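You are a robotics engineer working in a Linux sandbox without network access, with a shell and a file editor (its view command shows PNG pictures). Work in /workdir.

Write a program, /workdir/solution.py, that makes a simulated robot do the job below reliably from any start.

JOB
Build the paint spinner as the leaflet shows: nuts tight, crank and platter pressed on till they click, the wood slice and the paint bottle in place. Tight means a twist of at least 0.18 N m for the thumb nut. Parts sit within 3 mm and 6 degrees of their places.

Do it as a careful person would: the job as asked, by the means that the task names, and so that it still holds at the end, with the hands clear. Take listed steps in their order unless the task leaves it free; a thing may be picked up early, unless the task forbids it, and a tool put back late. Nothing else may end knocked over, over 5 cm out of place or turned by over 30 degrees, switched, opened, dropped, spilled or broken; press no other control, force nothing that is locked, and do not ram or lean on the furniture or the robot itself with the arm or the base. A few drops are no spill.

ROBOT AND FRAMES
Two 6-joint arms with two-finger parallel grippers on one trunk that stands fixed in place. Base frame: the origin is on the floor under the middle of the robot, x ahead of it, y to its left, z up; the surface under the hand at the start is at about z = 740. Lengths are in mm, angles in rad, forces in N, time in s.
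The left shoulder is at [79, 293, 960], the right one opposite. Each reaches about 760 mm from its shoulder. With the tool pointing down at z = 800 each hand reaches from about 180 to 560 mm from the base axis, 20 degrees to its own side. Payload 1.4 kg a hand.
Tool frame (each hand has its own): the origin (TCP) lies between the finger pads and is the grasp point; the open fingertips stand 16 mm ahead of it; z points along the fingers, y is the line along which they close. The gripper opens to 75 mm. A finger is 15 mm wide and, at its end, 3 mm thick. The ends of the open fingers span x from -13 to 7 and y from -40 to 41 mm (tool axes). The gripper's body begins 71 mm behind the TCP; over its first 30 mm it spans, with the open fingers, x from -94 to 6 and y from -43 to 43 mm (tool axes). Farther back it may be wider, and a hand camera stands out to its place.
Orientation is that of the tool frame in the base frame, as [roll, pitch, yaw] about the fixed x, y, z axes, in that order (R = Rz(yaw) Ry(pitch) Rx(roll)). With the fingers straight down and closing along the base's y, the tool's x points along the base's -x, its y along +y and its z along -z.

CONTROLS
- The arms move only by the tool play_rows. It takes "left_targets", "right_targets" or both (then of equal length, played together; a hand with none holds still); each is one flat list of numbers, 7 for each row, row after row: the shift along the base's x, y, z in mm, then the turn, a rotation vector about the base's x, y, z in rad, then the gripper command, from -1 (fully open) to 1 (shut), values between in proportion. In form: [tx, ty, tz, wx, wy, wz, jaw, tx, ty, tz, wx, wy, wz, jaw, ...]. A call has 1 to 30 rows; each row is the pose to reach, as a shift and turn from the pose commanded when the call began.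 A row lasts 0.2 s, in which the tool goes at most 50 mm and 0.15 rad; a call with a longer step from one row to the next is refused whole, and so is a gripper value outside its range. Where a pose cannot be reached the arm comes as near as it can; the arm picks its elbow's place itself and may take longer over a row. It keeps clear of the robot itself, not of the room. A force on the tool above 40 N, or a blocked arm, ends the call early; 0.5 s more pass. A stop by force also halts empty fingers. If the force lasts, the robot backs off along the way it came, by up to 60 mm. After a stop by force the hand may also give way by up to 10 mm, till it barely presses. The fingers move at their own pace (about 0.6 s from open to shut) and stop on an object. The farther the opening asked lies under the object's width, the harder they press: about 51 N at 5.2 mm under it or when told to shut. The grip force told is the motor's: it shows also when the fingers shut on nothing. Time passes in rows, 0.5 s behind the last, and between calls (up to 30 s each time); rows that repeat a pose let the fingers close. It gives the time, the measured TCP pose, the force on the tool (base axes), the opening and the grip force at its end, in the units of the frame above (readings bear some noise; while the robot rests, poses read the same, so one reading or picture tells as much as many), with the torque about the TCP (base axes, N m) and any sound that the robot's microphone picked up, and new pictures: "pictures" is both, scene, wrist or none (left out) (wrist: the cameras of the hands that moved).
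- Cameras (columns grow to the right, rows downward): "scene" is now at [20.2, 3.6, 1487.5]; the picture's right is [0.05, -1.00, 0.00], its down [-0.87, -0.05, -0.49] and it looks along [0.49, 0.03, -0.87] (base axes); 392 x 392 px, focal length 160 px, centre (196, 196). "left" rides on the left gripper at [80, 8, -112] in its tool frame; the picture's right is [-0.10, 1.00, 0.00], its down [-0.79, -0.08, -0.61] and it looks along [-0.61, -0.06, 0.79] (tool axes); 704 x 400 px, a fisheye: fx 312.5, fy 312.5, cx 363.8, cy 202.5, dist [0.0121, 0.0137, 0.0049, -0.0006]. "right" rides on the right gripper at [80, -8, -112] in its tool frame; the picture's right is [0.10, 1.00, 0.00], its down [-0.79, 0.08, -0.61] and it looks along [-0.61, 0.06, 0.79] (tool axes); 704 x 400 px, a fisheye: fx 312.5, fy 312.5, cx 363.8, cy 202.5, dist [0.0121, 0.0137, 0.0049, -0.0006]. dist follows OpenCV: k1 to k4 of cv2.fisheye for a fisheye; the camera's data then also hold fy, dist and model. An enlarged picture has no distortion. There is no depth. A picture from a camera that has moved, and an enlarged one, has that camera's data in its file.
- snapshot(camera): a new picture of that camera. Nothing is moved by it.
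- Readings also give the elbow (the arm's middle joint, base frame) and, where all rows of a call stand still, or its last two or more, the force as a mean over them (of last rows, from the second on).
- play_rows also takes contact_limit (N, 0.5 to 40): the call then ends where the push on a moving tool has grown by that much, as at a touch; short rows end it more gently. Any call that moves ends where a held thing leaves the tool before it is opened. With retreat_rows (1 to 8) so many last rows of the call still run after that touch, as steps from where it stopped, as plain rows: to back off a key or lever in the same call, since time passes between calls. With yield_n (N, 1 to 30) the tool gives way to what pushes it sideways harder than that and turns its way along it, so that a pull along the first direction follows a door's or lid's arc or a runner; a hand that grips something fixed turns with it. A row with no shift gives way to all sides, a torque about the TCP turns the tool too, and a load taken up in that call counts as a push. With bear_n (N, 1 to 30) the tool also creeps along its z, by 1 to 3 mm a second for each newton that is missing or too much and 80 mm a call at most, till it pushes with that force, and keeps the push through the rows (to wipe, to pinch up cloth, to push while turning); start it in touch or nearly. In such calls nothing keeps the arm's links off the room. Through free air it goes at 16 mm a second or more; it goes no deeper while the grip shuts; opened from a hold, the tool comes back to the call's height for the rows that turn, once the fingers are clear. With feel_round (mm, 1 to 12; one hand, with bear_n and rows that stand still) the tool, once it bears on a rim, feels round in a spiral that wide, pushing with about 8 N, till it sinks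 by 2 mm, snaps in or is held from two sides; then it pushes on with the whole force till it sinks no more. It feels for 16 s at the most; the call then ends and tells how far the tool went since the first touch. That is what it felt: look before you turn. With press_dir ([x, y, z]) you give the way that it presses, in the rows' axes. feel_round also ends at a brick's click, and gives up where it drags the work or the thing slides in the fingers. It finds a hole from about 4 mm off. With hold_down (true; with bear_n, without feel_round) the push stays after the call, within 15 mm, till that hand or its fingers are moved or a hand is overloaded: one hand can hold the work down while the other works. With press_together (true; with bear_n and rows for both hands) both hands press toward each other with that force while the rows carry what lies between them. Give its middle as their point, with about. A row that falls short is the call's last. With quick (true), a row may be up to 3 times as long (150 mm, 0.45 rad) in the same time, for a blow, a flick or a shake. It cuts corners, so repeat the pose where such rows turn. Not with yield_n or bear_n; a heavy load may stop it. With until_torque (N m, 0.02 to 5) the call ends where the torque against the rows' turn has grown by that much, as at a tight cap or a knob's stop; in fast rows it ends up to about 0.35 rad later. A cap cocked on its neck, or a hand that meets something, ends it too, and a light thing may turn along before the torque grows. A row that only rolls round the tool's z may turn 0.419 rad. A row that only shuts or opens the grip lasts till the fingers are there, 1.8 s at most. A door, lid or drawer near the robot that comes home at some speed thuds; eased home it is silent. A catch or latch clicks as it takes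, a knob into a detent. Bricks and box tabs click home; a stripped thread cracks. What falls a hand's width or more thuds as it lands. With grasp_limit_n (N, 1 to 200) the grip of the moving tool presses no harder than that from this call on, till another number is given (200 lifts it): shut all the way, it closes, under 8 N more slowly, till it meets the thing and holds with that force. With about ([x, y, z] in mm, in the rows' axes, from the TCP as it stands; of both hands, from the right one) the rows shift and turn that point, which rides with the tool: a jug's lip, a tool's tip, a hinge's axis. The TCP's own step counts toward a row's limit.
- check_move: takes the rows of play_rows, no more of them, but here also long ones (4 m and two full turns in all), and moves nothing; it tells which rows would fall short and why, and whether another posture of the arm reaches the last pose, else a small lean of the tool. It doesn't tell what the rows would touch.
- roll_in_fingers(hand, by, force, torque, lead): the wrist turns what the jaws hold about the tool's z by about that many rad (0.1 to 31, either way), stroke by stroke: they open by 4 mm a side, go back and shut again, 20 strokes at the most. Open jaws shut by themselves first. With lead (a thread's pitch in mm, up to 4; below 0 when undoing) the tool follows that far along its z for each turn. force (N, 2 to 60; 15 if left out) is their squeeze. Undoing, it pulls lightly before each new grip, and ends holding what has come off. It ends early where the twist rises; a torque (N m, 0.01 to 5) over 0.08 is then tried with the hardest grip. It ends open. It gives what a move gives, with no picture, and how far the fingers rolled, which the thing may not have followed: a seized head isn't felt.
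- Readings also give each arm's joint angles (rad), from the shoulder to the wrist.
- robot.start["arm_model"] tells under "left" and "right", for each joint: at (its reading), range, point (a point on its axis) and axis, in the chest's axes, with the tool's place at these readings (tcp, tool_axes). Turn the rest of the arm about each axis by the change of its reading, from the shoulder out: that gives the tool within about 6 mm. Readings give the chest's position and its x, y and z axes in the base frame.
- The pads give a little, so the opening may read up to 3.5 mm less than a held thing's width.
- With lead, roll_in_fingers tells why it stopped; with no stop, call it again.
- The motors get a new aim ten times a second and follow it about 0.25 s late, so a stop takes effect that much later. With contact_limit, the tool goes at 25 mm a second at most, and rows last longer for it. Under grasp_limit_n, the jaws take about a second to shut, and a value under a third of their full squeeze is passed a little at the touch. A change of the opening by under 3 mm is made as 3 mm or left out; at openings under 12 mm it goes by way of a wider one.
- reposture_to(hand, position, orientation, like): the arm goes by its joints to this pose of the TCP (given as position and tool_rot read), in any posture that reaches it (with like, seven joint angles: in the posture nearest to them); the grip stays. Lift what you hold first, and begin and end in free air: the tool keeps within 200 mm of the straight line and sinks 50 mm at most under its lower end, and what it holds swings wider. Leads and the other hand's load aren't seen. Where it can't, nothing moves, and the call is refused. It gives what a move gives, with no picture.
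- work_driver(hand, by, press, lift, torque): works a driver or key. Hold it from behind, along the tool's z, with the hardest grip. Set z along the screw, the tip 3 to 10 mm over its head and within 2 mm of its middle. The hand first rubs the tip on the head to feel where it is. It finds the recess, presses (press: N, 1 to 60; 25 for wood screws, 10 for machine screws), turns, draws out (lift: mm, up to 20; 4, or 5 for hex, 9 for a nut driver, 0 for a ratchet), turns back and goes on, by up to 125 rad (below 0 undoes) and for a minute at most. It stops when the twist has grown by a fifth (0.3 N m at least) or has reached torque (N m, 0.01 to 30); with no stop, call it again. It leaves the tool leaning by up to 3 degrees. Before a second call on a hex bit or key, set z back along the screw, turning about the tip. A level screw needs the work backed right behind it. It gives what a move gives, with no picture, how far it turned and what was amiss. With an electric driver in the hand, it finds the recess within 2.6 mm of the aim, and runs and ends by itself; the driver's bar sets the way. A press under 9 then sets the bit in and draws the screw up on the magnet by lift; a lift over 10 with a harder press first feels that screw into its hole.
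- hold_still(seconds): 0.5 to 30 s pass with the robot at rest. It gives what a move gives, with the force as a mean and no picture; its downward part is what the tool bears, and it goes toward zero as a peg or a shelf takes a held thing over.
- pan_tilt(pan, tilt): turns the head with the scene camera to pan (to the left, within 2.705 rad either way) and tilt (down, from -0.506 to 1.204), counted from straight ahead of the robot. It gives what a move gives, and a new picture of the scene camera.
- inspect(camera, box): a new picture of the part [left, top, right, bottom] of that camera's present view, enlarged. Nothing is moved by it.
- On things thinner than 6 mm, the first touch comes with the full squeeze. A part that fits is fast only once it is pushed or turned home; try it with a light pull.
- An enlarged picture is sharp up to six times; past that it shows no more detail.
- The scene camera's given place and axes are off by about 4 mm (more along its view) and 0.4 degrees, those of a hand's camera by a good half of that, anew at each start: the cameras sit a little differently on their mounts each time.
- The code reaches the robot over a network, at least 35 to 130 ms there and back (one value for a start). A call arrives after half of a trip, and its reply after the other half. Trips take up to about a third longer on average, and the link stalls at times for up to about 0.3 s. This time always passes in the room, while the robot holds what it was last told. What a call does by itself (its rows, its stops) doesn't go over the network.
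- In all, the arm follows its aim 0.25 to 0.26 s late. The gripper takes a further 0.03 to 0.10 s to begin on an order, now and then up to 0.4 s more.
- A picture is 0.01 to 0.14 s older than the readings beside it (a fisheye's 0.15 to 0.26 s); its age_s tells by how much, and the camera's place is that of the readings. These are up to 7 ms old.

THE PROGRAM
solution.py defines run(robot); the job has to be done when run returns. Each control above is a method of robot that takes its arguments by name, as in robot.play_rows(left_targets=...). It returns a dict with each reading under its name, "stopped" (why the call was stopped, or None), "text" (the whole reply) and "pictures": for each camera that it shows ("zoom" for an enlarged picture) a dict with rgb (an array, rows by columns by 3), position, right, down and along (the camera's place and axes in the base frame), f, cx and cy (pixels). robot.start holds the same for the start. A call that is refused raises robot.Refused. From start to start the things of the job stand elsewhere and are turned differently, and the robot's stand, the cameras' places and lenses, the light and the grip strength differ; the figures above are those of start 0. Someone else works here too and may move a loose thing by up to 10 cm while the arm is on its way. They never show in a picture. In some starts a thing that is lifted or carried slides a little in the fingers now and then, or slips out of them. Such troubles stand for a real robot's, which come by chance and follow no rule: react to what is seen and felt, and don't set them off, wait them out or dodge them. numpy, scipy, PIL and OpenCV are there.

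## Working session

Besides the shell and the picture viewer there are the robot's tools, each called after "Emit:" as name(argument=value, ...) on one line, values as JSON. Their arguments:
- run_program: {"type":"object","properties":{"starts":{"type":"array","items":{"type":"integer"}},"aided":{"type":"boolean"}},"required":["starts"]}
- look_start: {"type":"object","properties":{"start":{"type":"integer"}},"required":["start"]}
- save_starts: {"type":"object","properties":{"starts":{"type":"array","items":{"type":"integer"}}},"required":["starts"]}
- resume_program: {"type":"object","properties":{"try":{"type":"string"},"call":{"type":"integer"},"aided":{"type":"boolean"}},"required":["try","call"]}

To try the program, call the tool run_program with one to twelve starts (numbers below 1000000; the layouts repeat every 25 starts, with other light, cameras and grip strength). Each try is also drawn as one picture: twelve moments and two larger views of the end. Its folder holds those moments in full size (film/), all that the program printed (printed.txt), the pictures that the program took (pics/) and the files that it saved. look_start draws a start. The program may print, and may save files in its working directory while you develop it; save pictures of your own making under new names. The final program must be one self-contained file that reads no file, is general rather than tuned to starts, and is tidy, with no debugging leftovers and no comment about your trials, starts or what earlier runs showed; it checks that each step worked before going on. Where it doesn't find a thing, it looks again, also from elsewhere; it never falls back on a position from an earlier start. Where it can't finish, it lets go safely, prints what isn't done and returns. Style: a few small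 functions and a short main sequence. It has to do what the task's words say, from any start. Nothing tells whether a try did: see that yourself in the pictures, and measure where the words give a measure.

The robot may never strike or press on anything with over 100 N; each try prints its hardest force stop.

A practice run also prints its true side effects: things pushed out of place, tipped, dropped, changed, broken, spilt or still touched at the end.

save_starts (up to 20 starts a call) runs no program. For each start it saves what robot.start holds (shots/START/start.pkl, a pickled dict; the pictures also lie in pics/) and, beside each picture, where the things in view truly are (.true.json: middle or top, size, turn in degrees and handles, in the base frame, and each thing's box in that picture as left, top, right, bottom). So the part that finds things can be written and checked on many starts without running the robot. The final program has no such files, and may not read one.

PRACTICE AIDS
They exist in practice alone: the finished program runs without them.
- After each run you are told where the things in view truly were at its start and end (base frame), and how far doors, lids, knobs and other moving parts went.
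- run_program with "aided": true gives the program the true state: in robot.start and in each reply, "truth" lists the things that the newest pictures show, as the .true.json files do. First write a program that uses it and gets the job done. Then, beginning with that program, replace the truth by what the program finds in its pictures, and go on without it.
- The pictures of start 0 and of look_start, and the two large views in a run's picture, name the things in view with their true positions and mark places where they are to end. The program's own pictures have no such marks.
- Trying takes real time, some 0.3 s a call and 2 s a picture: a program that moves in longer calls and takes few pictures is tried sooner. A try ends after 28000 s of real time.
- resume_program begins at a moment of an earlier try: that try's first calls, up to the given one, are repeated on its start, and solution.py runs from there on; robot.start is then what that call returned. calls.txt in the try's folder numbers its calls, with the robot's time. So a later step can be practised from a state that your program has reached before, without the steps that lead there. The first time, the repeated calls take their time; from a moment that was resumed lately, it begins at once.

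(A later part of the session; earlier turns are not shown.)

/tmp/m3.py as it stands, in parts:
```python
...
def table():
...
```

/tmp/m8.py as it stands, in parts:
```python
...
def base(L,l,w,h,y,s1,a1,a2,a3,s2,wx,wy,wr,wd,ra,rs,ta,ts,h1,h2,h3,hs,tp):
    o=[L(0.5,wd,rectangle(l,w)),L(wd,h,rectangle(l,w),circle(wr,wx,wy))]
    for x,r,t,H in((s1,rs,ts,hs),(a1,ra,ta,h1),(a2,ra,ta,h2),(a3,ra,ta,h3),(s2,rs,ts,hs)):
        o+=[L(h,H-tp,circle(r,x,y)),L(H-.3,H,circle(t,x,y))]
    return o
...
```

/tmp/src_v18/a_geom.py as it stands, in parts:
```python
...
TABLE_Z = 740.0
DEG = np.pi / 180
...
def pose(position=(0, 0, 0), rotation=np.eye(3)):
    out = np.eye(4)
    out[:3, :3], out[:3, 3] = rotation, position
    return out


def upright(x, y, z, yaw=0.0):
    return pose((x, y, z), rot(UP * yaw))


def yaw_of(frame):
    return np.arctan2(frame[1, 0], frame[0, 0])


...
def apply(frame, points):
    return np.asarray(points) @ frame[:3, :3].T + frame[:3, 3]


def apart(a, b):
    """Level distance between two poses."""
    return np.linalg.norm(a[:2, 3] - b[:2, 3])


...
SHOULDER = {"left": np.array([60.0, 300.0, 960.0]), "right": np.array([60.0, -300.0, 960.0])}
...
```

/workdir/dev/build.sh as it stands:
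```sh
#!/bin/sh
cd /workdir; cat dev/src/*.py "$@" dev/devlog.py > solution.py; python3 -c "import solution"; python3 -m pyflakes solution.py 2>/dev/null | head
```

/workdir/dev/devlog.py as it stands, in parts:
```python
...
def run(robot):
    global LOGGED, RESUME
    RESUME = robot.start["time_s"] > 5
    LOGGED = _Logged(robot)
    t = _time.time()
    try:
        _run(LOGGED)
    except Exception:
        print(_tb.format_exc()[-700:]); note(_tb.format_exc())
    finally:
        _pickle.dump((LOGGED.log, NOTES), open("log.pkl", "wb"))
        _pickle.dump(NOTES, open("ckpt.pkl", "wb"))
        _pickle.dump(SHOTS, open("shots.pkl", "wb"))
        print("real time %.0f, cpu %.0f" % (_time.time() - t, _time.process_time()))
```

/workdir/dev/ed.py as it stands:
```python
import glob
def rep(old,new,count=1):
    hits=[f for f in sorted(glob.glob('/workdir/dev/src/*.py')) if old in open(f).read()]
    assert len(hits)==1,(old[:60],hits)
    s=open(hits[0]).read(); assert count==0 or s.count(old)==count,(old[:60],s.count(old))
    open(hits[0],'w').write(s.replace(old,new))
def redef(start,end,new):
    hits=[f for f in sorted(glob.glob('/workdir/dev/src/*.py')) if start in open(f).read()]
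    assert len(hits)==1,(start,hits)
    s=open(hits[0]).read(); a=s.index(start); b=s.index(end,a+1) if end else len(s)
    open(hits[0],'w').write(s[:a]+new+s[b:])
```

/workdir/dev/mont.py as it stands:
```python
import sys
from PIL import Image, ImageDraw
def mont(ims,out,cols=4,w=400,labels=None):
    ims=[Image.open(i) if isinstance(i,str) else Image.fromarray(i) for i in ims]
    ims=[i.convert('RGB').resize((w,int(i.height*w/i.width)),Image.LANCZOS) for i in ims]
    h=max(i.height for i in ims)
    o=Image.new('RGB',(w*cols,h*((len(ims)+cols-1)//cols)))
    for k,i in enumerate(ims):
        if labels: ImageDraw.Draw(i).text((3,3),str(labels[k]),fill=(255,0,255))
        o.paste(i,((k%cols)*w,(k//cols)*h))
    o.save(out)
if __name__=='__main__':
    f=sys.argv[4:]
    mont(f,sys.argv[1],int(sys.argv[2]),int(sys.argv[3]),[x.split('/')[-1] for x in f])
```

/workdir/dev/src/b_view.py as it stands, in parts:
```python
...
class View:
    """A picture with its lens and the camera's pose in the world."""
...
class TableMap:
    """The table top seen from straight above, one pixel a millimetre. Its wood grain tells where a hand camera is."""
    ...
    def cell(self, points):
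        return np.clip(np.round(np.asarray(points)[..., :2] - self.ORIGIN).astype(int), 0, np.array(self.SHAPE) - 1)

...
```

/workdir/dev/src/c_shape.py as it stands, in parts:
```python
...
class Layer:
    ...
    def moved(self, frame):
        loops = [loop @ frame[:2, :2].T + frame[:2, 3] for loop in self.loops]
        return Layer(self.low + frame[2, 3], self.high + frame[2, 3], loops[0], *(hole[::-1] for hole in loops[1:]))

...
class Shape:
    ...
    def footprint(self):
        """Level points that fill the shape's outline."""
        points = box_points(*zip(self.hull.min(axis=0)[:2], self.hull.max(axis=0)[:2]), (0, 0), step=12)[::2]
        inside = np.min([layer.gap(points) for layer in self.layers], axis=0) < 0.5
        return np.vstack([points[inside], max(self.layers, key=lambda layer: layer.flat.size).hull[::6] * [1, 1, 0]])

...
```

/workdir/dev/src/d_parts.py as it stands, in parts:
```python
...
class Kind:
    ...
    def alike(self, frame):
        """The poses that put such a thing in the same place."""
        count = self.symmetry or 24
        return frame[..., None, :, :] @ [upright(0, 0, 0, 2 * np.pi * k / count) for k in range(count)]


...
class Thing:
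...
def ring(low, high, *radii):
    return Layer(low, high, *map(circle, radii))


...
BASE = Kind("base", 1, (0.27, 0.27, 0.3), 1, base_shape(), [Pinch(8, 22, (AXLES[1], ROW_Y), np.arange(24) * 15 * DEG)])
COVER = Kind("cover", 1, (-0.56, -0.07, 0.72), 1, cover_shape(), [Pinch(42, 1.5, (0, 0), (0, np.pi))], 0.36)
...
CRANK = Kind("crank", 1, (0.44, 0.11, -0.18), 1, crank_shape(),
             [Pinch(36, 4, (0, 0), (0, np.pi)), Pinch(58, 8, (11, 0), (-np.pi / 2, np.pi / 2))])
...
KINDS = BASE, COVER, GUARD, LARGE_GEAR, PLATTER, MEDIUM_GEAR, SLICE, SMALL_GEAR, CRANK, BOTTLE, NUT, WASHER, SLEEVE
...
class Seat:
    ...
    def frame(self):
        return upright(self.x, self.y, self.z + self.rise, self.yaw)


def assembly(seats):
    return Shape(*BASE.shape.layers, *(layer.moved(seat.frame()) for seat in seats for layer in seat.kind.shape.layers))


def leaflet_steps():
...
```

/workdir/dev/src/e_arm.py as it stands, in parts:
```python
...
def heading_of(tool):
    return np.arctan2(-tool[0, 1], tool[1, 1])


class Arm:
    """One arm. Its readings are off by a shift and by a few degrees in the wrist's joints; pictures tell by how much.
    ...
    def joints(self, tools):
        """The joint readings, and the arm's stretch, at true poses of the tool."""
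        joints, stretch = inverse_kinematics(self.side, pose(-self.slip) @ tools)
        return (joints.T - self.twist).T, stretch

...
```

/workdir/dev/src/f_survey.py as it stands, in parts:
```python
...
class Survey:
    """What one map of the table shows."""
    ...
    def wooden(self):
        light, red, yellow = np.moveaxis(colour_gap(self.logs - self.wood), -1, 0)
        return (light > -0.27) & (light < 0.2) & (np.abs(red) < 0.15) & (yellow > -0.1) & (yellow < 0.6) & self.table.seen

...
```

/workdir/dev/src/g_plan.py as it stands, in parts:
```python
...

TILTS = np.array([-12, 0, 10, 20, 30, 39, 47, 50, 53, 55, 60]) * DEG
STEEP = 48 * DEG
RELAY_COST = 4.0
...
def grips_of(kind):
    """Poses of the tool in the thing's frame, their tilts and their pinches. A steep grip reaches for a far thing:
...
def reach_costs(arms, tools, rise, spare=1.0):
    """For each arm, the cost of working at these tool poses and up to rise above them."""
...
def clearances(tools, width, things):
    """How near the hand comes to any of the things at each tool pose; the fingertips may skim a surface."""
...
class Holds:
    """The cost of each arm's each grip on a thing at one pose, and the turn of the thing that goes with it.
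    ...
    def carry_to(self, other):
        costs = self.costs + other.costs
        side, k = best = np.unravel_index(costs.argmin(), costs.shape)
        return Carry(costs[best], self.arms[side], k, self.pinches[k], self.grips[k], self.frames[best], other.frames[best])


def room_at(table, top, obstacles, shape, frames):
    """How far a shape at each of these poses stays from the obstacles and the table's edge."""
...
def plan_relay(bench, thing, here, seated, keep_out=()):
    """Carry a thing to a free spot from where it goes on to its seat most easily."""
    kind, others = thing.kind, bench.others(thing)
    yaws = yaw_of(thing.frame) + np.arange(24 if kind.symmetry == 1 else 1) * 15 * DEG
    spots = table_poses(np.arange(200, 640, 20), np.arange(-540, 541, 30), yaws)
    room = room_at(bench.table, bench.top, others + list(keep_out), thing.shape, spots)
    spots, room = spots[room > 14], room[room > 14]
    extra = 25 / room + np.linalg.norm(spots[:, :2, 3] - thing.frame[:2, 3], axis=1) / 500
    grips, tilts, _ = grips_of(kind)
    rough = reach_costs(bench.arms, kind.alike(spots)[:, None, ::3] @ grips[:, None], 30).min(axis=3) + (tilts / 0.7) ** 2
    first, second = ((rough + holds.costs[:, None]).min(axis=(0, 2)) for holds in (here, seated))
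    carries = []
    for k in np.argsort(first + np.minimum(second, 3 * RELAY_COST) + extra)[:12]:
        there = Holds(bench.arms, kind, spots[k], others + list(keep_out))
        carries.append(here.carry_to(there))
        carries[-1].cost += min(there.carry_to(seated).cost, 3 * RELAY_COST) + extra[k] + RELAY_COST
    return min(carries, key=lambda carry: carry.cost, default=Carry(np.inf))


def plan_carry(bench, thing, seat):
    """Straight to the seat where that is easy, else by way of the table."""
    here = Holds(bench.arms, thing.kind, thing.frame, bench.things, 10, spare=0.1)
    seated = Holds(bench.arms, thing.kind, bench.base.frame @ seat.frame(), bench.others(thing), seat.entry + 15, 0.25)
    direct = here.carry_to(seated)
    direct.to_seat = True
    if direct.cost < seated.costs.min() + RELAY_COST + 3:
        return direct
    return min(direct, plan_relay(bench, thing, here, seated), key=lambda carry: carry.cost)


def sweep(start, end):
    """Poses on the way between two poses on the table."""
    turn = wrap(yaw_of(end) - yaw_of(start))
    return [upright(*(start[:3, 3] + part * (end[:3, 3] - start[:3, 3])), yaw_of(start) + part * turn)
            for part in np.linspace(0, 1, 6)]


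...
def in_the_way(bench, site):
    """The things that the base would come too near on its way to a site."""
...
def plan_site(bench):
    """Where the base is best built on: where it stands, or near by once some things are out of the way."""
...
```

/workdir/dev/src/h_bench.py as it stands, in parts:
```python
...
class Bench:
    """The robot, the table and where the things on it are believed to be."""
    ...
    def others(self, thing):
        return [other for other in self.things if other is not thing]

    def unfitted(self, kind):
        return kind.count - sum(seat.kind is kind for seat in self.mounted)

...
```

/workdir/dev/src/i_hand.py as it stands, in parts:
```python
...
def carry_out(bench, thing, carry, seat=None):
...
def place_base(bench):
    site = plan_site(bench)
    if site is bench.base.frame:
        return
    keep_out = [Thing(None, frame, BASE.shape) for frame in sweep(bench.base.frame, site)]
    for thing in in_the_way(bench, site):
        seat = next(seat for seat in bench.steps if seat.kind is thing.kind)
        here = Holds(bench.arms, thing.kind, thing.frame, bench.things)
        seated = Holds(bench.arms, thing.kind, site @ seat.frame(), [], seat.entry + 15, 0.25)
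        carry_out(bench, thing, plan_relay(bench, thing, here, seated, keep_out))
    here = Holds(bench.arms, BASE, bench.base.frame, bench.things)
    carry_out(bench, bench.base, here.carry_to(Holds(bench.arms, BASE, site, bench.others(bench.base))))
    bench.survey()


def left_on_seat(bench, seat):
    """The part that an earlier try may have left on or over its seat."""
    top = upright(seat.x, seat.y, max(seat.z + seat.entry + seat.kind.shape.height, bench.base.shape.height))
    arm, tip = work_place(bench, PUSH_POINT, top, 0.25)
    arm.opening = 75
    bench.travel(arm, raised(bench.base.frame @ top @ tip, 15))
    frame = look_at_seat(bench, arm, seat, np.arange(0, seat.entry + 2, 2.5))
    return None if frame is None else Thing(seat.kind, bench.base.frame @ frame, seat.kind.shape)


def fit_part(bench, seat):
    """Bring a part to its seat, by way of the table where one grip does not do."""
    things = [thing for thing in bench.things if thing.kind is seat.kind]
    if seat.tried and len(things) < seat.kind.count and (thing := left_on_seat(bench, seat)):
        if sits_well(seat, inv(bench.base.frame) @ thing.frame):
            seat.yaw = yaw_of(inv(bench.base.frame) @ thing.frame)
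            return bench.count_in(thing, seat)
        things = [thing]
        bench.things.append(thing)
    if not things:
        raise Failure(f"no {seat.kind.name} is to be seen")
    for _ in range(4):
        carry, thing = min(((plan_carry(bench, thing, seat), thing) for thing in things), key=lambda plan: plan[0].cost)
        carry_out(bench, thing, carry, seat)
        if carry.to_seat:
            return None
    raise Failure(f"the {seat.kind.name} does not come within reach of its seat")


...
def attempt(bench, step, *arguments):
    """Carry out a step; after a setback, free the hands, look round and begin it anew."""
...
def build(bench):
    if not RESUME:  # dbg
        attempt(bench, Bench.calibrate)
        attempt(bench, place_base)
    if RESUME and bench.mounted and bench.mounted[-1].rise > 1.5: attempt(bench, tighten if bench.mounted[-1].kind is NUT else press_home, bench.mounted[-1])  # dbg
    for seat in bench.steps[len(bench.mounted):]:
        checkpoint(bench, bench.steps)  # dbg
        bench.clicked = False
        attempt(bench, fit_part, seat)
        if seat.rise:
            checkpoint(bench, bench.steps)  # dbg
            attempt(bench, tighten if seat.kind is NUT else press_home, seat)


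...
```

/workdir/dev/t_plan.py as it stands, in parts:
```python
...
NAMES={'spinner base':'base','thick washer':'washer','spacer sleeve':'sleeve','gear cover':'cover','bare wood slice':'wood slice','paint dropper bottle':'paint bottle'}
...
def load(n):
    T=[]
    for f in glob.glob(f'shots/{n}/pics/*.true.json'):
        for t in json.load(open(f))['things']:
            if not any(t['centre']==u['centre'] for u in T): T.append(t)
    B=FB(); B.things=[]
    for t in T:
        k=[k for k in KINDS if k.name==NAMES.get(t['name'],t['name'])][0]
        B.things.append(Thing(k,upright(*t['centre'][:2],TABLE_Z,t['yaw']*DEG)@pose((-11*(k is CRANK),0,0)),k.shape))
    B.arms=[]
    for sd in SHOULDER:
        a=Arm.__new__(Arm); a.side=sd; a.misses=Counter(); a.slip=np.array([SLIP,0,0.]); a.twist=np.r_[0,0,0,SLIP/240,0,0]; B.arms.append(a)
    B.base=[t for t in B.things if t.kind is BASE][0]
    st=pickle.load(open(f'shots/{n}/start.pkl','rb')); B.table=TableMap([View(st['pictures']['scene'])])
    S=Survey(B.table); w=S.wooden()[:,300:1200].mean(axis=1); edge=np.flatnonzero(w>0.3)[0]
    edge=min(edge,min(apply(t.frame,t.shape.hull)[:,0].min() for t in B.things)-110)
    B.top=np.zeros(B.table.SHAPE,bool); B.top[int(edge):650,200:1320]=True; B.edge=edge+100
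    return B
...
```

```bash
cd /workdir; ls shots/14/pics; python3 -c "
import json,glob
for f in glob.glob('shots/14/pics/*scene.true.json'):
    for t in json.load(open(f))['things']: print(t['name'],t['centre'],t['yaw'])
"
```

```text
000_left.json
000_left.png
000_left.true.json
000_right.json
000_right.png
000_right.true.json
000_scene.json
000_scene.png
000_scene.true.json
spinner base [489.0, 96.0, 770.0] 87.0
thick washer [702.0, 146.0, 744.0] -29.0
large gear [430.0, 564.0, 759.0] 76.0
thick washer [526.0, 432.0, 744.0] 124.0
medium gear [686.0, 533.0, 750.0] -72.0
thick washer [313.0, 124.0, 744.0] -151.0
small gear [588.0, 335.0, 759.0] -152.0
spacer sleeve [576.0, 431.0, 751.0] 167.0
spacer sleeve [508.0, 297.0, 751.0] 156.0
gear cover [367.0, 82.0, 746.0] -91.0
splash guard [624.0, -167.0, 757.0] -159.0
bare wood slice [501.0, -220.0, 748.0] -22.0
paint dropper bottle [338.0, -230.0, 779.0] 119.0
thumb nut [434.0, -259.0, 746.0] 24.0
thumb nut [284.0, -237.0, 746.0] -117.0
crank [656.0, 47.0, 759.0] 1.0
```

View /tmp/o14.png

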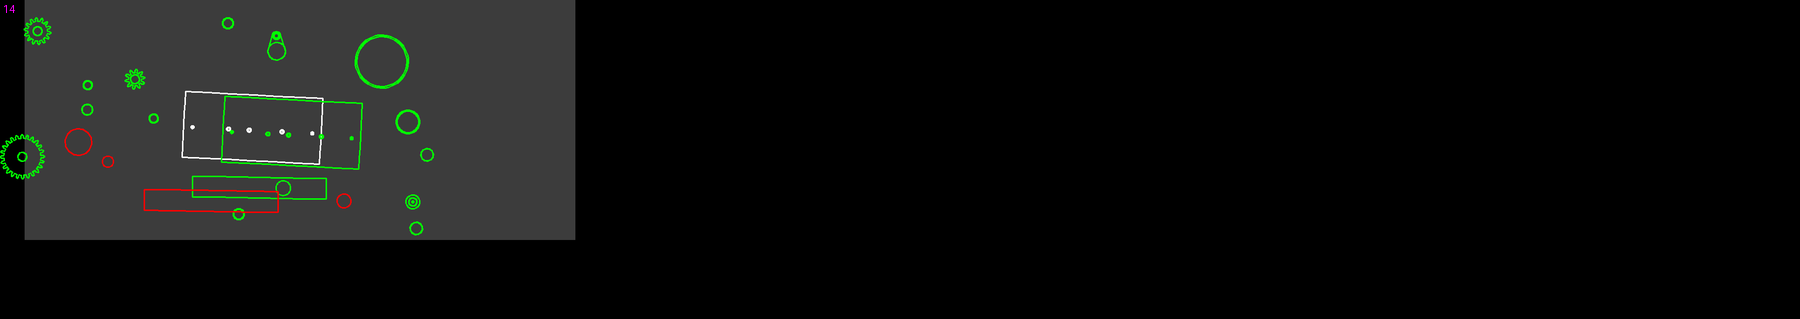

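```bash
cd /workdir; cat > /tmp/t.py <<'E'
import sys; sys.argv=['x']
__name__='x'
exec(open('dev/t_plan.py').read())
B=load(14)
site=plan_site(B); B.base.frame=site
steps=leaflet_steps()
t=[t for t in B.things if t.kind is CRANK][0]
for nm,shape in (('bare',BASE.shape),('built',assembly(steps[:11]))):
    B.base.shape=shape
    grips,tilts,pinches=grips_of(CRANK)
    tools=CRANK.alike(t.frame)@grips[:,None]
    c=reach_costs(B.arms,tools,10,0.1)
    for k in range(len(grips)):
        if np.isfinite(c[:,k]).any(): print(nm,round(tilts[k]/DEG),pinches[k].width,round(heading_of(tools[k,0])/DEG),c[:,k,0],clearances(tools[k],pinches[k].opening,B.things),B.arms[0].joints(tools[k,0]))
for k in range(len(grips)):
    if tilts[k]>0.6: print(round(tilts[k]/DEG),pinches[k].width,round(heading_of(tools[k,0])/DEG),B.arms[0].joints(tools[k,0]))
E
python3 /tmp/t.py
```

```text
bare 39 36 1 [4.48  inf] [7.] (array([-0.46,  1.34,  0.41,  0.53,  0.3 ,  0.39]), np.float64(505.4126172766537))
bare 47 36 1 [0.03  inf] [-0.4] (array([-0.48,  1.2 ,  0.77,  0.18,  0.36,  0.36]), np.float64(477.95134456199673))
built 39 36 1 [4.48  inf] [-0.25] (array([-0.46,  1.34,  0.41,  0.53,  0.3 ,  0.39]), np.float64(505.4126172766537))
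built 47 36 1 [0.03  inf] [-9.] (array([-0.48,  1.2 ,  0.77,  0.18,  0.36,  0.36]), np.float64(477.95134456199673))
39 36 1 (array([-0.46,  1.34,  0.41,  0.53,  0.3 ,  0.39]), np.float64(505.4126172766537))
39 36 -179 (array([-0.36,  1.55,  0.  ,  2.  , -0.24, -2.84]), np.float64(732.8605534439672))
47 36 1 (array([-0.48,  1.2 ,  0.77,  0.18,  0.36,  0.36]), np.float64(477.95134456199673))
47 36 -179 (array([-0.35,  1.57,  0.  ,  2.11, -0.27, -2.88]), np.float64(761.2469679032778))
39 58 -89 (array([-0.29,  1.51,  0.  ,  1.15, -0.64, -1.19]), np.float64(583.5965930314738))
39 58 91 (array([-0.5 ,  1.53,  0.  ,  1.76,  0.58,  2.21]), np.float64(690.739116063895))
47 58 -89 (array([-0.25,  1.54,  0.  ,  1.09, -0.78, -1.18]), np.float64(573.7946978080791))
47 58 91 (array([-0.53,  1.55,  0.  ,  1.86,  0.67,  2.3 ]), np.float64(710.0589494324336))
```

```bash
cd /workdir; ls shots | tr '\n' ' '; cat > /tmp/t.py <<'E'
import sys; sys.argv=['x']
__name__='x'
exec(open('dev/t_plan.py').read())
allT=[]
for n in range(25):
    T=[]
    for f in glob.glob(f'shots/{n}/pics/*.true.json'):
        for t in json.load(open(f))['things']:
            if not any(t['centre']==u['centre'] for u in T): T.append(t)
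    th=[]
    for t in T:
        k=[k for k in KINDS if k.name==NAMES.get(t['name'],t['name'])][0]
        th.append(Thing(k,upright(*t['centre'][:2],TABLE_Z,t['yaw']*DEG)@pose((-11*(k is CRANK),0,0)),k.shape))
    P=[apply(t.frame,t.shape.footprint())[:,:2] for t in th]
    g=sorted((round(np.linalg.norm(P[i][:,None]-P[j],axis=2).min()),th[i].kind.name.split()[-1],th[j].kind.name.split()[-1]) for i in range(len(th)) for j in range(i))
    far=max((round(min(np.linalg.norm(t.frame[:2,3]-s[:2]) for s in SHOULDER.values())),t.kind.name) for t in th)
    print(n,len(th),g[:3],far)
    allT.append([(KINDS.index(t.kind),t.frame) for t in th])
pickle.dump(allT,open('/tmp/allT.pkl','wb'))
E
python3 /tmp/t.py
```

```text
0 1 10 11 12 13 14 15 16 17 18 19 2 20 21 22 23 24 3 4 5 6 7 8 9 0 16 [(29, 'cover', 'gear'), (41, 'slice', 'base'), (44, 'cover', 'washer')] (614, 'washer')
1 16 [(19, 'cover', 'base'), (33, 'slice', 'cover'), (36, 'gear', 'washer')] (608, 'sleeve')
2 16 [(23, 'sleeve', 'base'), (24, 'nut', 'bottle'), (37, 'nut', 'cover')] (577, 'sleeve')
3 16 [(24, 'sleeve', 'gear'), (26, 'gear', 'washer'), (29, 'nut', 'slice')] (657, 'washer')
4 16 [(30, 'cover', 'base'), (39, 'cover', 'washer'), (45, 'nut', 'nut')] (675, 'medium gear')
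5 16 [(25, 'crank', 'nut'), (27, 'washer', 'gear'), (34, 'cover', 'base')] (501, 'base')
6 16 [(35, 'nut', 'nut'), (38, 'cover', 'washer'), (39, 'nut', 'guard')] (642, 'large gear')
7 16 [(31, 'gear', 'base'), (34, 'cover', 'washer'), (37, 'nut', 'bottle')] (628, 'sleeve')
8 16 [(21, 'cover', 'base'), (24, 'sleeve', 'washer'), (34, 'cover', 'washer')] (701, 'washer')
9 16 [(33, 'cover', 'sleeve'), (35, 'crank', 'nut'), (39, 'nut', 'base')] (647, 'sleeve')
10 16 [(20, 'slice', 'cover'), (27, 'cover', 'washer'), (30, 'cover', 'sleeve')] (620, 'splash guard')
11 16 [(28, 'sleeve', 'sleeve'), (38, 'washer', 'washer'), (40, 'crank', 'nut')] (672, 'small gear')
12 16 [(27, 'platter', 'base'), (31, 'cover', 'base'), (34, 'washer', 'base')] (621, 'platter')
13 16 [(32, 'cover', 'washer'), (35, 'nut', 'slice'), (39, 'sleeve', 'washer')] (589, 'medium gear')
14 16 [(23, 'cover', 'washer'), (29, 'cover', 'base'), (31, 'nut', 'bottle')] (668, 'medium gear')
15 16 [(32, 'gear', 'gear'), (33, 'gear', 'base'), (41, 'washer', 'washer')] (616, 'medium gear')
16 16 [(22, 'cover', 'base'), (37, 'nut', 'slice'), (40, 'cover', 'washer')] (624, 'washer')
17 16 [(24, 'cover', 'base'), (34, 'washer', 'base'), (36, 'bottle', 'base')] (701, 'wood slice')
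18 16 [(28, 'cover', 'base'), (36, 'washer', 'base'), (45, 'washer', 'gear')] (613, 'platter')
19 16 [(34, 'nut', 'nut'), (40, 'sleeve', 'gear'), (41, 'sleeve', 'gear')] (607, 'small gear')
20 16 [(26, 'nut', 'bottle'), (28, 'sleeve', 'base'), (31, 'cover', 'washer')] (585, 'small gear')
21 16 [(40, 'bottle', 'guard'), (41, 'cover', 'gear'), (44, 'guard', 'base')] (606, 'medium gear')
22 16 [(12, 'cover', 'base'), (23, 'cover', 'washer'), (26, 'crank', 'cover')] (657, 'small gear')
23 16 [(35, 'sleeve', 'washer'), (37, 'crank', 'nut'), (42, 'sleeve', 'sleeve')] (609, 'paint bottle')
24 16 [(22, 'guard', 'cover'), (27, 'washer', 'washer'), (40, 'crank', 'base')] (626, 'wood slice')
```

```bash
cd /workdir; cat > /tmp/e.py <<'E'
exec(open('/workdir/dev/ed.py').read())
rep("TILTS = np.array([-12, 0, 10, 20, 30, 39, 47, 50, 53, 55, 60]) * DEG","TILTS = np.array([-12, 0, 10, 20, 30, 37, 42, 47, 50, 53, 55, 60]) * DEG")
rep('''def plan_carry(bench, thing, seat):
    """Straight to the seat where that is easy, else by way of the table."""
    here = Holds(bench.arms, thing.kind, thing.frame, bench.things, 10, spare=0.1)
''','''def holds_on(bench, thing, obstacles):
    return Holds(bench.arms, thing.kind, thing.frame, obstacles, 10, spare=0.1)


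def plan_aside(bench, thing, site, keep_out):
    """Carry a thing to a free spot that suits a base at this site."""
    seat = next(seat for seat in bench.steps if seat.kind is thing.kind)
    seated = Holds(bench.arms, thing.kind, site @ seat.frame(), [], seat.entry + 15, 0.25)
    return plan_relay(bench, thing, holds_on(bench, thing, bench.things), seated, keep_out)


def walled_in(bench, thing):
    """Whether the spinner, by the time that the thing is needed, will bar the hand's way to it."""
    turn = max(number for number, seat in enumerate(bench.steps) if seat.kind is thing.kind)
    built = Thing(BASE, bench.base.frame, assembly(bench.steps[:turn]))
    now, then = (holds_on(bench, thing, [base]).costs.min() for base in (bench.base, built))
    return then > now + 2 * RELAY_COST


def blocker_of(bench, thing):
    """A part that has to go before the hand can get at a thing, or None."""
    def free(obstacles):
        return np.isfinite(holds_on(bench, thing, obstacles).costs.min())

    near = sorted(bench.loose(), key=lambda other: apart(other.frame, thing.frame))[1:6]
    return None if free(bench.things) else next((other for other in near if free(bench.others(other))), None)


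def plan_carry(bench, thing, seat):
    """Straight to the seat where that is easy, else by way of the table."""
    here = holds_on(bench, thing, bench.things)
''')
rep('''    def unfitted(self, kind):''','''    def loose(self):
        return [thing for thing in self.others(self.base) if thing.kind]

    def unfitted(self, kind):''')
rep('''        seat = next(seat for seat in bench.steps if seat.kind is thing.kind)
        here = Holds(bench.arms, thing.kind, thing.frame, bench.things)
        seated = Holds(bench.arms, thing.kind, site @ seat.frame(), [], seat.entry + 15, 0.25)
        carry_out(bench, thing, plan_relay(bench, thing, here, seated, keep_out))
    here = Holds(bench.arms, BASE,''','''        carry_out(bench, thing, plan_aside(bench, thing, site, keep_out))
    here = Holds(bench.arms, BASE,''')
rep('''def left_on_seat(bench, seat):''','''def fetch_early(bench):
    """Bring in the parts that would be shut off later."""
    for thing in bench.loose():
        if walled_in(bench, thing):
            built = Thing(None, bench.base.frame, assembly(bench.steps))
            carry_out(bench, thing, plan_aside(bench, thing, built.frame, [built]))


def left_on_seat(bench, seat):''')
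rep('''        carry_out(bench, thing, carry, seat)
        if carry.to_seat:
            return None
''','''        if blocker := blocker_of(bench, thing):
            carry = plan_aside(bench, blocker, bench.base.frame, [Thing(None, thing.frame, Shape(ring(0, 1, 120)))])
        carry_out(bench, blocker or thing, carry, seat)
        if carry.to_seat:
            return None
''')
rep('''        attempt(bench, place_base)
''','''        attempt(bench, place_base)
        attempt(bench, fetch_early)
''')
E
python3 /tmp/e.py
cat > dev/t_plan.py <<'E'
exec(open('dev/lib.py').read())
import json,os
SLIP=os.environ.get('SLIP','0')
NAMES={'spinner base':'base','thick washer':'washer','spacer sleeve':'sleeve','gear cover':'cover','bare wood slice':'wood slice','paint dropper bottle':'paint bottle'}
def load(seed):
    n=seed%25; rng=np.random.default_rng(seed)
    T=[]
    for f in glob.glob(f'shots/{n}/pics/*.true.json'):
        for t in json.load(open(f))['things']:
            if not any(t['centre']==u['centre'] for u in T): T.append(t)
    B=Bench.__new__(Bench); B.things=[]; B.steps=leaflet_steps()
    for t in T:
        k=[k for k in KINDS if k.name==NAMES.get(t['name'],t['name'])][0]
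        B.things.append(Thing(k,upright(*t['centre'][:2],TABLE_Z,t['yaw']*DEG)@pose((-11*(k is CRANK),0,0)),k.shape))
    B.arms=[]
    for sd in SHOULDER:
        sl=rng.normal(-3,13) if SLIP=='r' else float(SLIP)
        a=Arm.__new__(Arm); a.side=sd; a.misses=Counter(); a.slip=np.array([sl,0,0.]); a.twist=np.r_[0,0,0,sl/240,0,0]; B.arms.append(a)
    B.base=[t for t in B.things if t.kind is BASE][0]
    st=pickle.load(open(f'shots/{n}/start.pkl','rb')); B.table=TableMap([View(st['pictures']['scene'])])
    S=Survey(B.table); w=S.wooden()[:,300:1200].mean(axis=1); edge=np.flatnonzero(w>0.3)[0]
    edge=min(edge,min(apply(t.frame,t.shape.hull)[:,0].min() for t in B.things)-110)
    B.top=np.zeros(B.table.SHAPE,bool); B.top[int(edge):650,200:1320]=True; B.edge=edge+100
    if seed>=25:
        pool=[f for L in pickle.load(open('/tmp/allT.pkl','rb')) for k,f in L if k>1]
        B.things=[t for t in B.things if t.kind in (BASE,COVER)]
        for k in KINDS[2:]:
            for _ in range(k.count):
                while True:
                    f=pool[rng.integers(len(pool))]; f=upright(*(f[:2,3]+rng.normal(0,8,2)),TABLE_Z,rng.uniform(-np.pi,np.pi))
                    if room_at(B.table,B.top,B.things,k.shape,f[None])[0]>20: break
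                B.things.append(Thing(k,f,k.shape))
    return B
def show(B,im,col):
    for t in B.things:
        for l in t.shape.layers: cv2.polylines(im,[np.int32(B.table.cell(apply(t.frame,l.hull[:len(l.hull)//2]))[:,::-1])],True,col,2)
def tilt(c): return round(np.arccos(-c.grip[2,2])/DEG)
def tell(c): return f'{c.arm and c.arm.side[0]}{c.arm and tilt(c)}'+(f'({c.cost:.0f})' if c.cost>14 else '')
def nm(t): return t.kind.name.split()[-1][:3]
def where(t): return '@%d,%d,%d,r%d'%(*t.frame[:2,3],yaw_of(t.frame)/DEG,min(np.linalg.norm(t.frame[:2,3]-s[:2]) for s in SHOULDER.values()))
if __name__=='__main__':
  ims=[]
  for n in map(int,sys.argv[1:]):
    t0=time.time(); B=load(n); out=[f'{n} slips {B.arms[0].slip[0]:.0f},{B.arms[1].slip[0]:.0f}:']; im=np.dstack([B.top*60]*3).astype(np.uint8); show(B,im,(255,255,255))
    steps=B.steps; site=plan_site(B)
    if site is not B.base.frame:
        ko=[Thing(None,f,BASE.shape) for f in sweep(B.base.frame,site)]
        for t in in_the_way(B,site):
            c=plan_aside(B,t,site,ko); out.append(f'aside-{nm(t)}:{tell(c)}')
            if np.isfinite(c.cost): t.frame=c.end
        c=Holds(B.arms,BASE,B.base.frame,B.things).carry_to(Holds(B.arms,BASE,site,B.others(B.base)))
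        out.append(f'base:{tell(c)}'); B.base.frame=site
        show(B,im,(0,255,0))
    for t in B.loose():
        if walled_in(B,t):
            built=Thing(None,B.base.frame,assembly(steps)); c=plan_aside(B,t,built.frame,[built]); out.append(f'EARLY-{nm(t)}:{tell(c)}')
            if np.isfinite(c.cost): t.frame=c.end
    for s in steps:
        w=''
        for k in range(5):
            c=[(plan_carry(B,t,s),t) for t in B.things if t.kind is s.kind]
            if not c: w='?'; break
            c,t=min(c,key=lambda e:e[0].cost)
            if b:=blocker_of(B,t):
                c=plan_aside(B,b,B.base.frame,[Thing(None,t.frame,Shape(ring(0,1,120)))]); w+=f'BLOCK-{nm(b)}:'
                if np.isfinite(c.cost): t=b
            w+=tell(c)
            if not np.isfinite(c.cost): w+=where(t)
            if c.to_seat or not np.isfinite(c.cost): B.things.remove(t); break
            t.frame=c.end; w+='>'; cv2.polylines(im,[cv2.convexHull(np.int32(B.table.cell(apply(t.frame,t.shape.hull))[:,::-1]))],True,(255,0,0),2)
        B.base.shape=Shape(*B.base.shape.layers,*(l.moved(s.frame()) for l in s.kind.shape.layers))
        if os.environ.get('ALL') or '(' in w or 'BL' in w or w.count('>')>1: out.append(nm(s)+':'+w)
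    print(*out,f'[{time.time()-t0:.0f}s]',flush=True); ims.append(im[::-1,::-1][150:,150:-150])
  mont(ims,f'/tmp/o{sys.argv[1]}.png',3,600,sys.argv[1:])
E
export OMP_NUM_THREADS=1 OPENBLAS_NUM_THREADS=1; (SLIP=-15 python3 dev/t_plan.py $(seq 0 24) > /tmp/a.txt & SLIP=r python3 dev/t_plan.py $(seq 25 49) > /tmp/b.txt; wait; cat /tmp/a.txt /tmp/b.txt)
```

```text
0 slips -15,-15: base:l20 [8s]
1 slips -15,-15: aside-cov:r10 base:l10 [9s]
2 slips -15,-15: aside-cov:l0 base:l20 [7s]
3 slips -15,-15: aside-cov:r10 base:r42 [7s]
4 slips -15,-15: aside-cov:l0 base:r20 gea:r50(16)>r10 [7s]
5 slips -15,-15: aside-cov:l0 base:l20 [6s]
6 slips -15,-15: aside-cov:l0 base:l20 [9s]
7 slips -15,-15: base:l20 [8s]
8 slips -15,-15: aside-was:l0 aside-cov:l0 base:l20 was:l12(inf)@740,469,121,r700 gea:l60(16)>l0 [11s]
9 slips -15,-15: base:r10 [6s]
10 slips -15,-15: aside-sli:r0 base:l20 [9s]
11 slips -15,-15: base:l10 gea:l50(16)>r0 [7s]
12 slips -15,-15: aside-cov:l0 base:r20 [7s]
13 slips -15,-15: base:l10 [7s]
14 slips -15,-15: aside-cov:l0 base:l10 gea:l50(15)>l0 [13s]
15 slips -15,-15: aside-cov:r20(15) base:l10 [8s]
16 slips -15,-15: base:r10 [9s]
17 slips -15,-15: aside-was:l20 aside-gea:l0 aside-cov:l20 base:r30 sli:r53(28)>r0 [8s]
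18 slips -15,-15: base:r10 [7s]
19 slips -15,-15: base:l10 [6s]
20 slips -15,-15: aside-cov:l0 base:l10 [9s]
21 slips -15,-15: base:l20 [6s]
22 slips -15,-15: aside-cov:r20 base:r20 [16s]
23 slips -15,-15: aside-cov:l0 base:l10 [11s]
24 slips -15,-15: aside-cov:l0 base:r20 [16s]
25 slips 2,-3: base:l20 [6s]
26 slips -28,-42: aside-cov:r10 base:l20 nut:l12(inf)@665,-14,99,r669 [8s]
27 slips 13,7: base:l10 [7s]
28 slips -19,-1: aside-cov:r20 base:r42 [6s]
29 slips -8,-2: aside-cov:r0 base:r20 [14s]
30 slips 17,7: aside-cov:l0 base:l10 [7s]
31 slips -8,0: aside-cov:l0 base:l10 [9s]
32 slips 9,7: base:l10 [8s]
33 slips 2,-10: aside-cov:l0 base:l20 [13s]
34 slips -4,-19: base:r10 [6s]
35 slips -18,7: base:r10 [7s]
36 slips -17,-7: base:l10 [5s]
37 slips 9,-9: aside-cov:r10 base:r20 bot:l37(14)>r30 [8s]
38 slips 16,-1: base:l0 [8s]
39 slips -3,1: base:l10 [8s]
40 slips -18,-17: aside-cov:l0(19) base:l10 [13s]
41 slips -19,0: base:r10 sle:BLOCK-nut:l20>l53(16)>r0 [10s]
42 slips 1,-17: aside-cov:r10 base:r30 [9s]
43 slips 0,6: base:r0 [7s]
44 slips 16,-2: base:l0 [6s]
45 slips -9,-11: aside-cov:r0 base:l0 [11s]
46 slips -10,13: [5s]
47 slips -12,-2: aside-cov:r0 base:r20 [14s]
48 slips -7,15: aside-cov:l0 base:l10 [10s]
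49 slips 4,15: base:r10 [8s]
```

```bash
cd /workdir; export OMP_NUM_THREADS=1 OPENBLAS_NUM_THREADS=1; (SLIP=3 python3 dev/t_plan.py $(seq 0 24) > /tmp/a.txt & SLIP=r python3 dev/t_plan.py $(seq 50 74) > /tmp/b.txt; wait; cat /tmp/a.txt /tmp/b.txt | grep -E "\(|EARLY|BLOCK|>.*>")
```

```text
8 slips 3,3: aside-cov:l0 base:l20 was:l50(22)>l0 gea:l53(15)>l0 [9s]
14 slips 3,3: base:l10 EARLY-cra:l42 [11s]
15 slips 3,3: aside-cov:r20(15) base:l10 [10s]
17 slips 3,3: aside-was:l20 aside-cov:l20 base:r30 sli:r53(16)>r0 [9s]
22 slips 3,3: aside-cov:l30(14) base:r10 [14s]
56 slips -14,1: aside-cov:r0 base:l20 cra:l12(inf)@666,24,98,r666 [9s]
57 slips 1,3: base:l20 bot:r47(14) [5s]
65 slips -17,-0: aside-cov:r20 aside-nut:l0 base:l10 sle:l50(15)>l10 cra:l47(14)>l0 [13s]
67 slips -10,-3: aside-cov:r30(16) aside-sle:l30 base:r30 [9s]
68 slips 21,8: bot:l37(14)>r30 [10s]
70 slips -4,-16: aside-cov:l0 base:l0 gea:l50(14)>l0 [14s]
```

```bash
cd /workdir; cat > /tmp/e.py <<'E'
exec(open('/workdir/dev/ed.py').read())
rep('''    rough = reach_costs(bench.arms, kind.alike(spots)[:, None, ::3] @ grips[:, None], 30).min(axis=3) + (tilts / 0.7) ** 2
''','''    frames = kind.alike(spots)[:, ::3]
    rough = np.dstack([reach_costs(bench.arms, frames @ grip, 30).min(axis=2) for grip in grips]) + (tilts / 0.7) ** 2
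''')
rep('''        print("real time %.0f, cpu %.0f" % (_time.time() - t, _time.process_time()))''','',1) if 0 else None
E
python3 /tmp/e.py; sed -i 's/print("real time %.0f, cpu %.0f" % (_time.time() - t, _time.process_time()))/import resource; print("real time %.0f, cpu %.0f, rss %d" % (_time.time() - t, _time.process_time(), resource.getrusage(0).ru_maxrss >> 10))/' dev/devlog.py; SLIP=3 ALL=1 python3 - <<'E'
import sys,resource; sys.argv=['x','14','22']
exec(open('dev/t_plan.py').read())
print(resource.getrusage(0).ru_maxrss>>10)
E
dev/build.sh; free -m; df -h /workdir | tail -1; du -sh runs
```

```text
14 slips 3,3: base:l10 EARLY-cra:l42 was:r10 was:l10 was:l47>l0 gea:l12 gea:l47>l0 gea:l20 sle:l30 sle:l0 cov:l0>l10 nut:r0 nut:l30 cra:r10 gua:r20 pla:? sli:r30 bot:r0>l10 [11s]
22 slips 3,3: aside-cov:l30(14) base:r10 was:r0 was:l0>r0 was:l30>r0 gea:r0 gea:l20>r0 gea:l47>r0 sle:l10 sle:l30>r0 cov:r30 nut:r0 nut:r0 cra:r0 gua:r37>r10 pla:? sli:r0 bot:r0 [12s]
413
               total        used        free      shared  buff/cache   available
Mem:            3984         386        3461          13         374        3597
Swap:              0           0           0
/dev/vda        252G  4.5G   77G   6% /
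2.9G	runs
```

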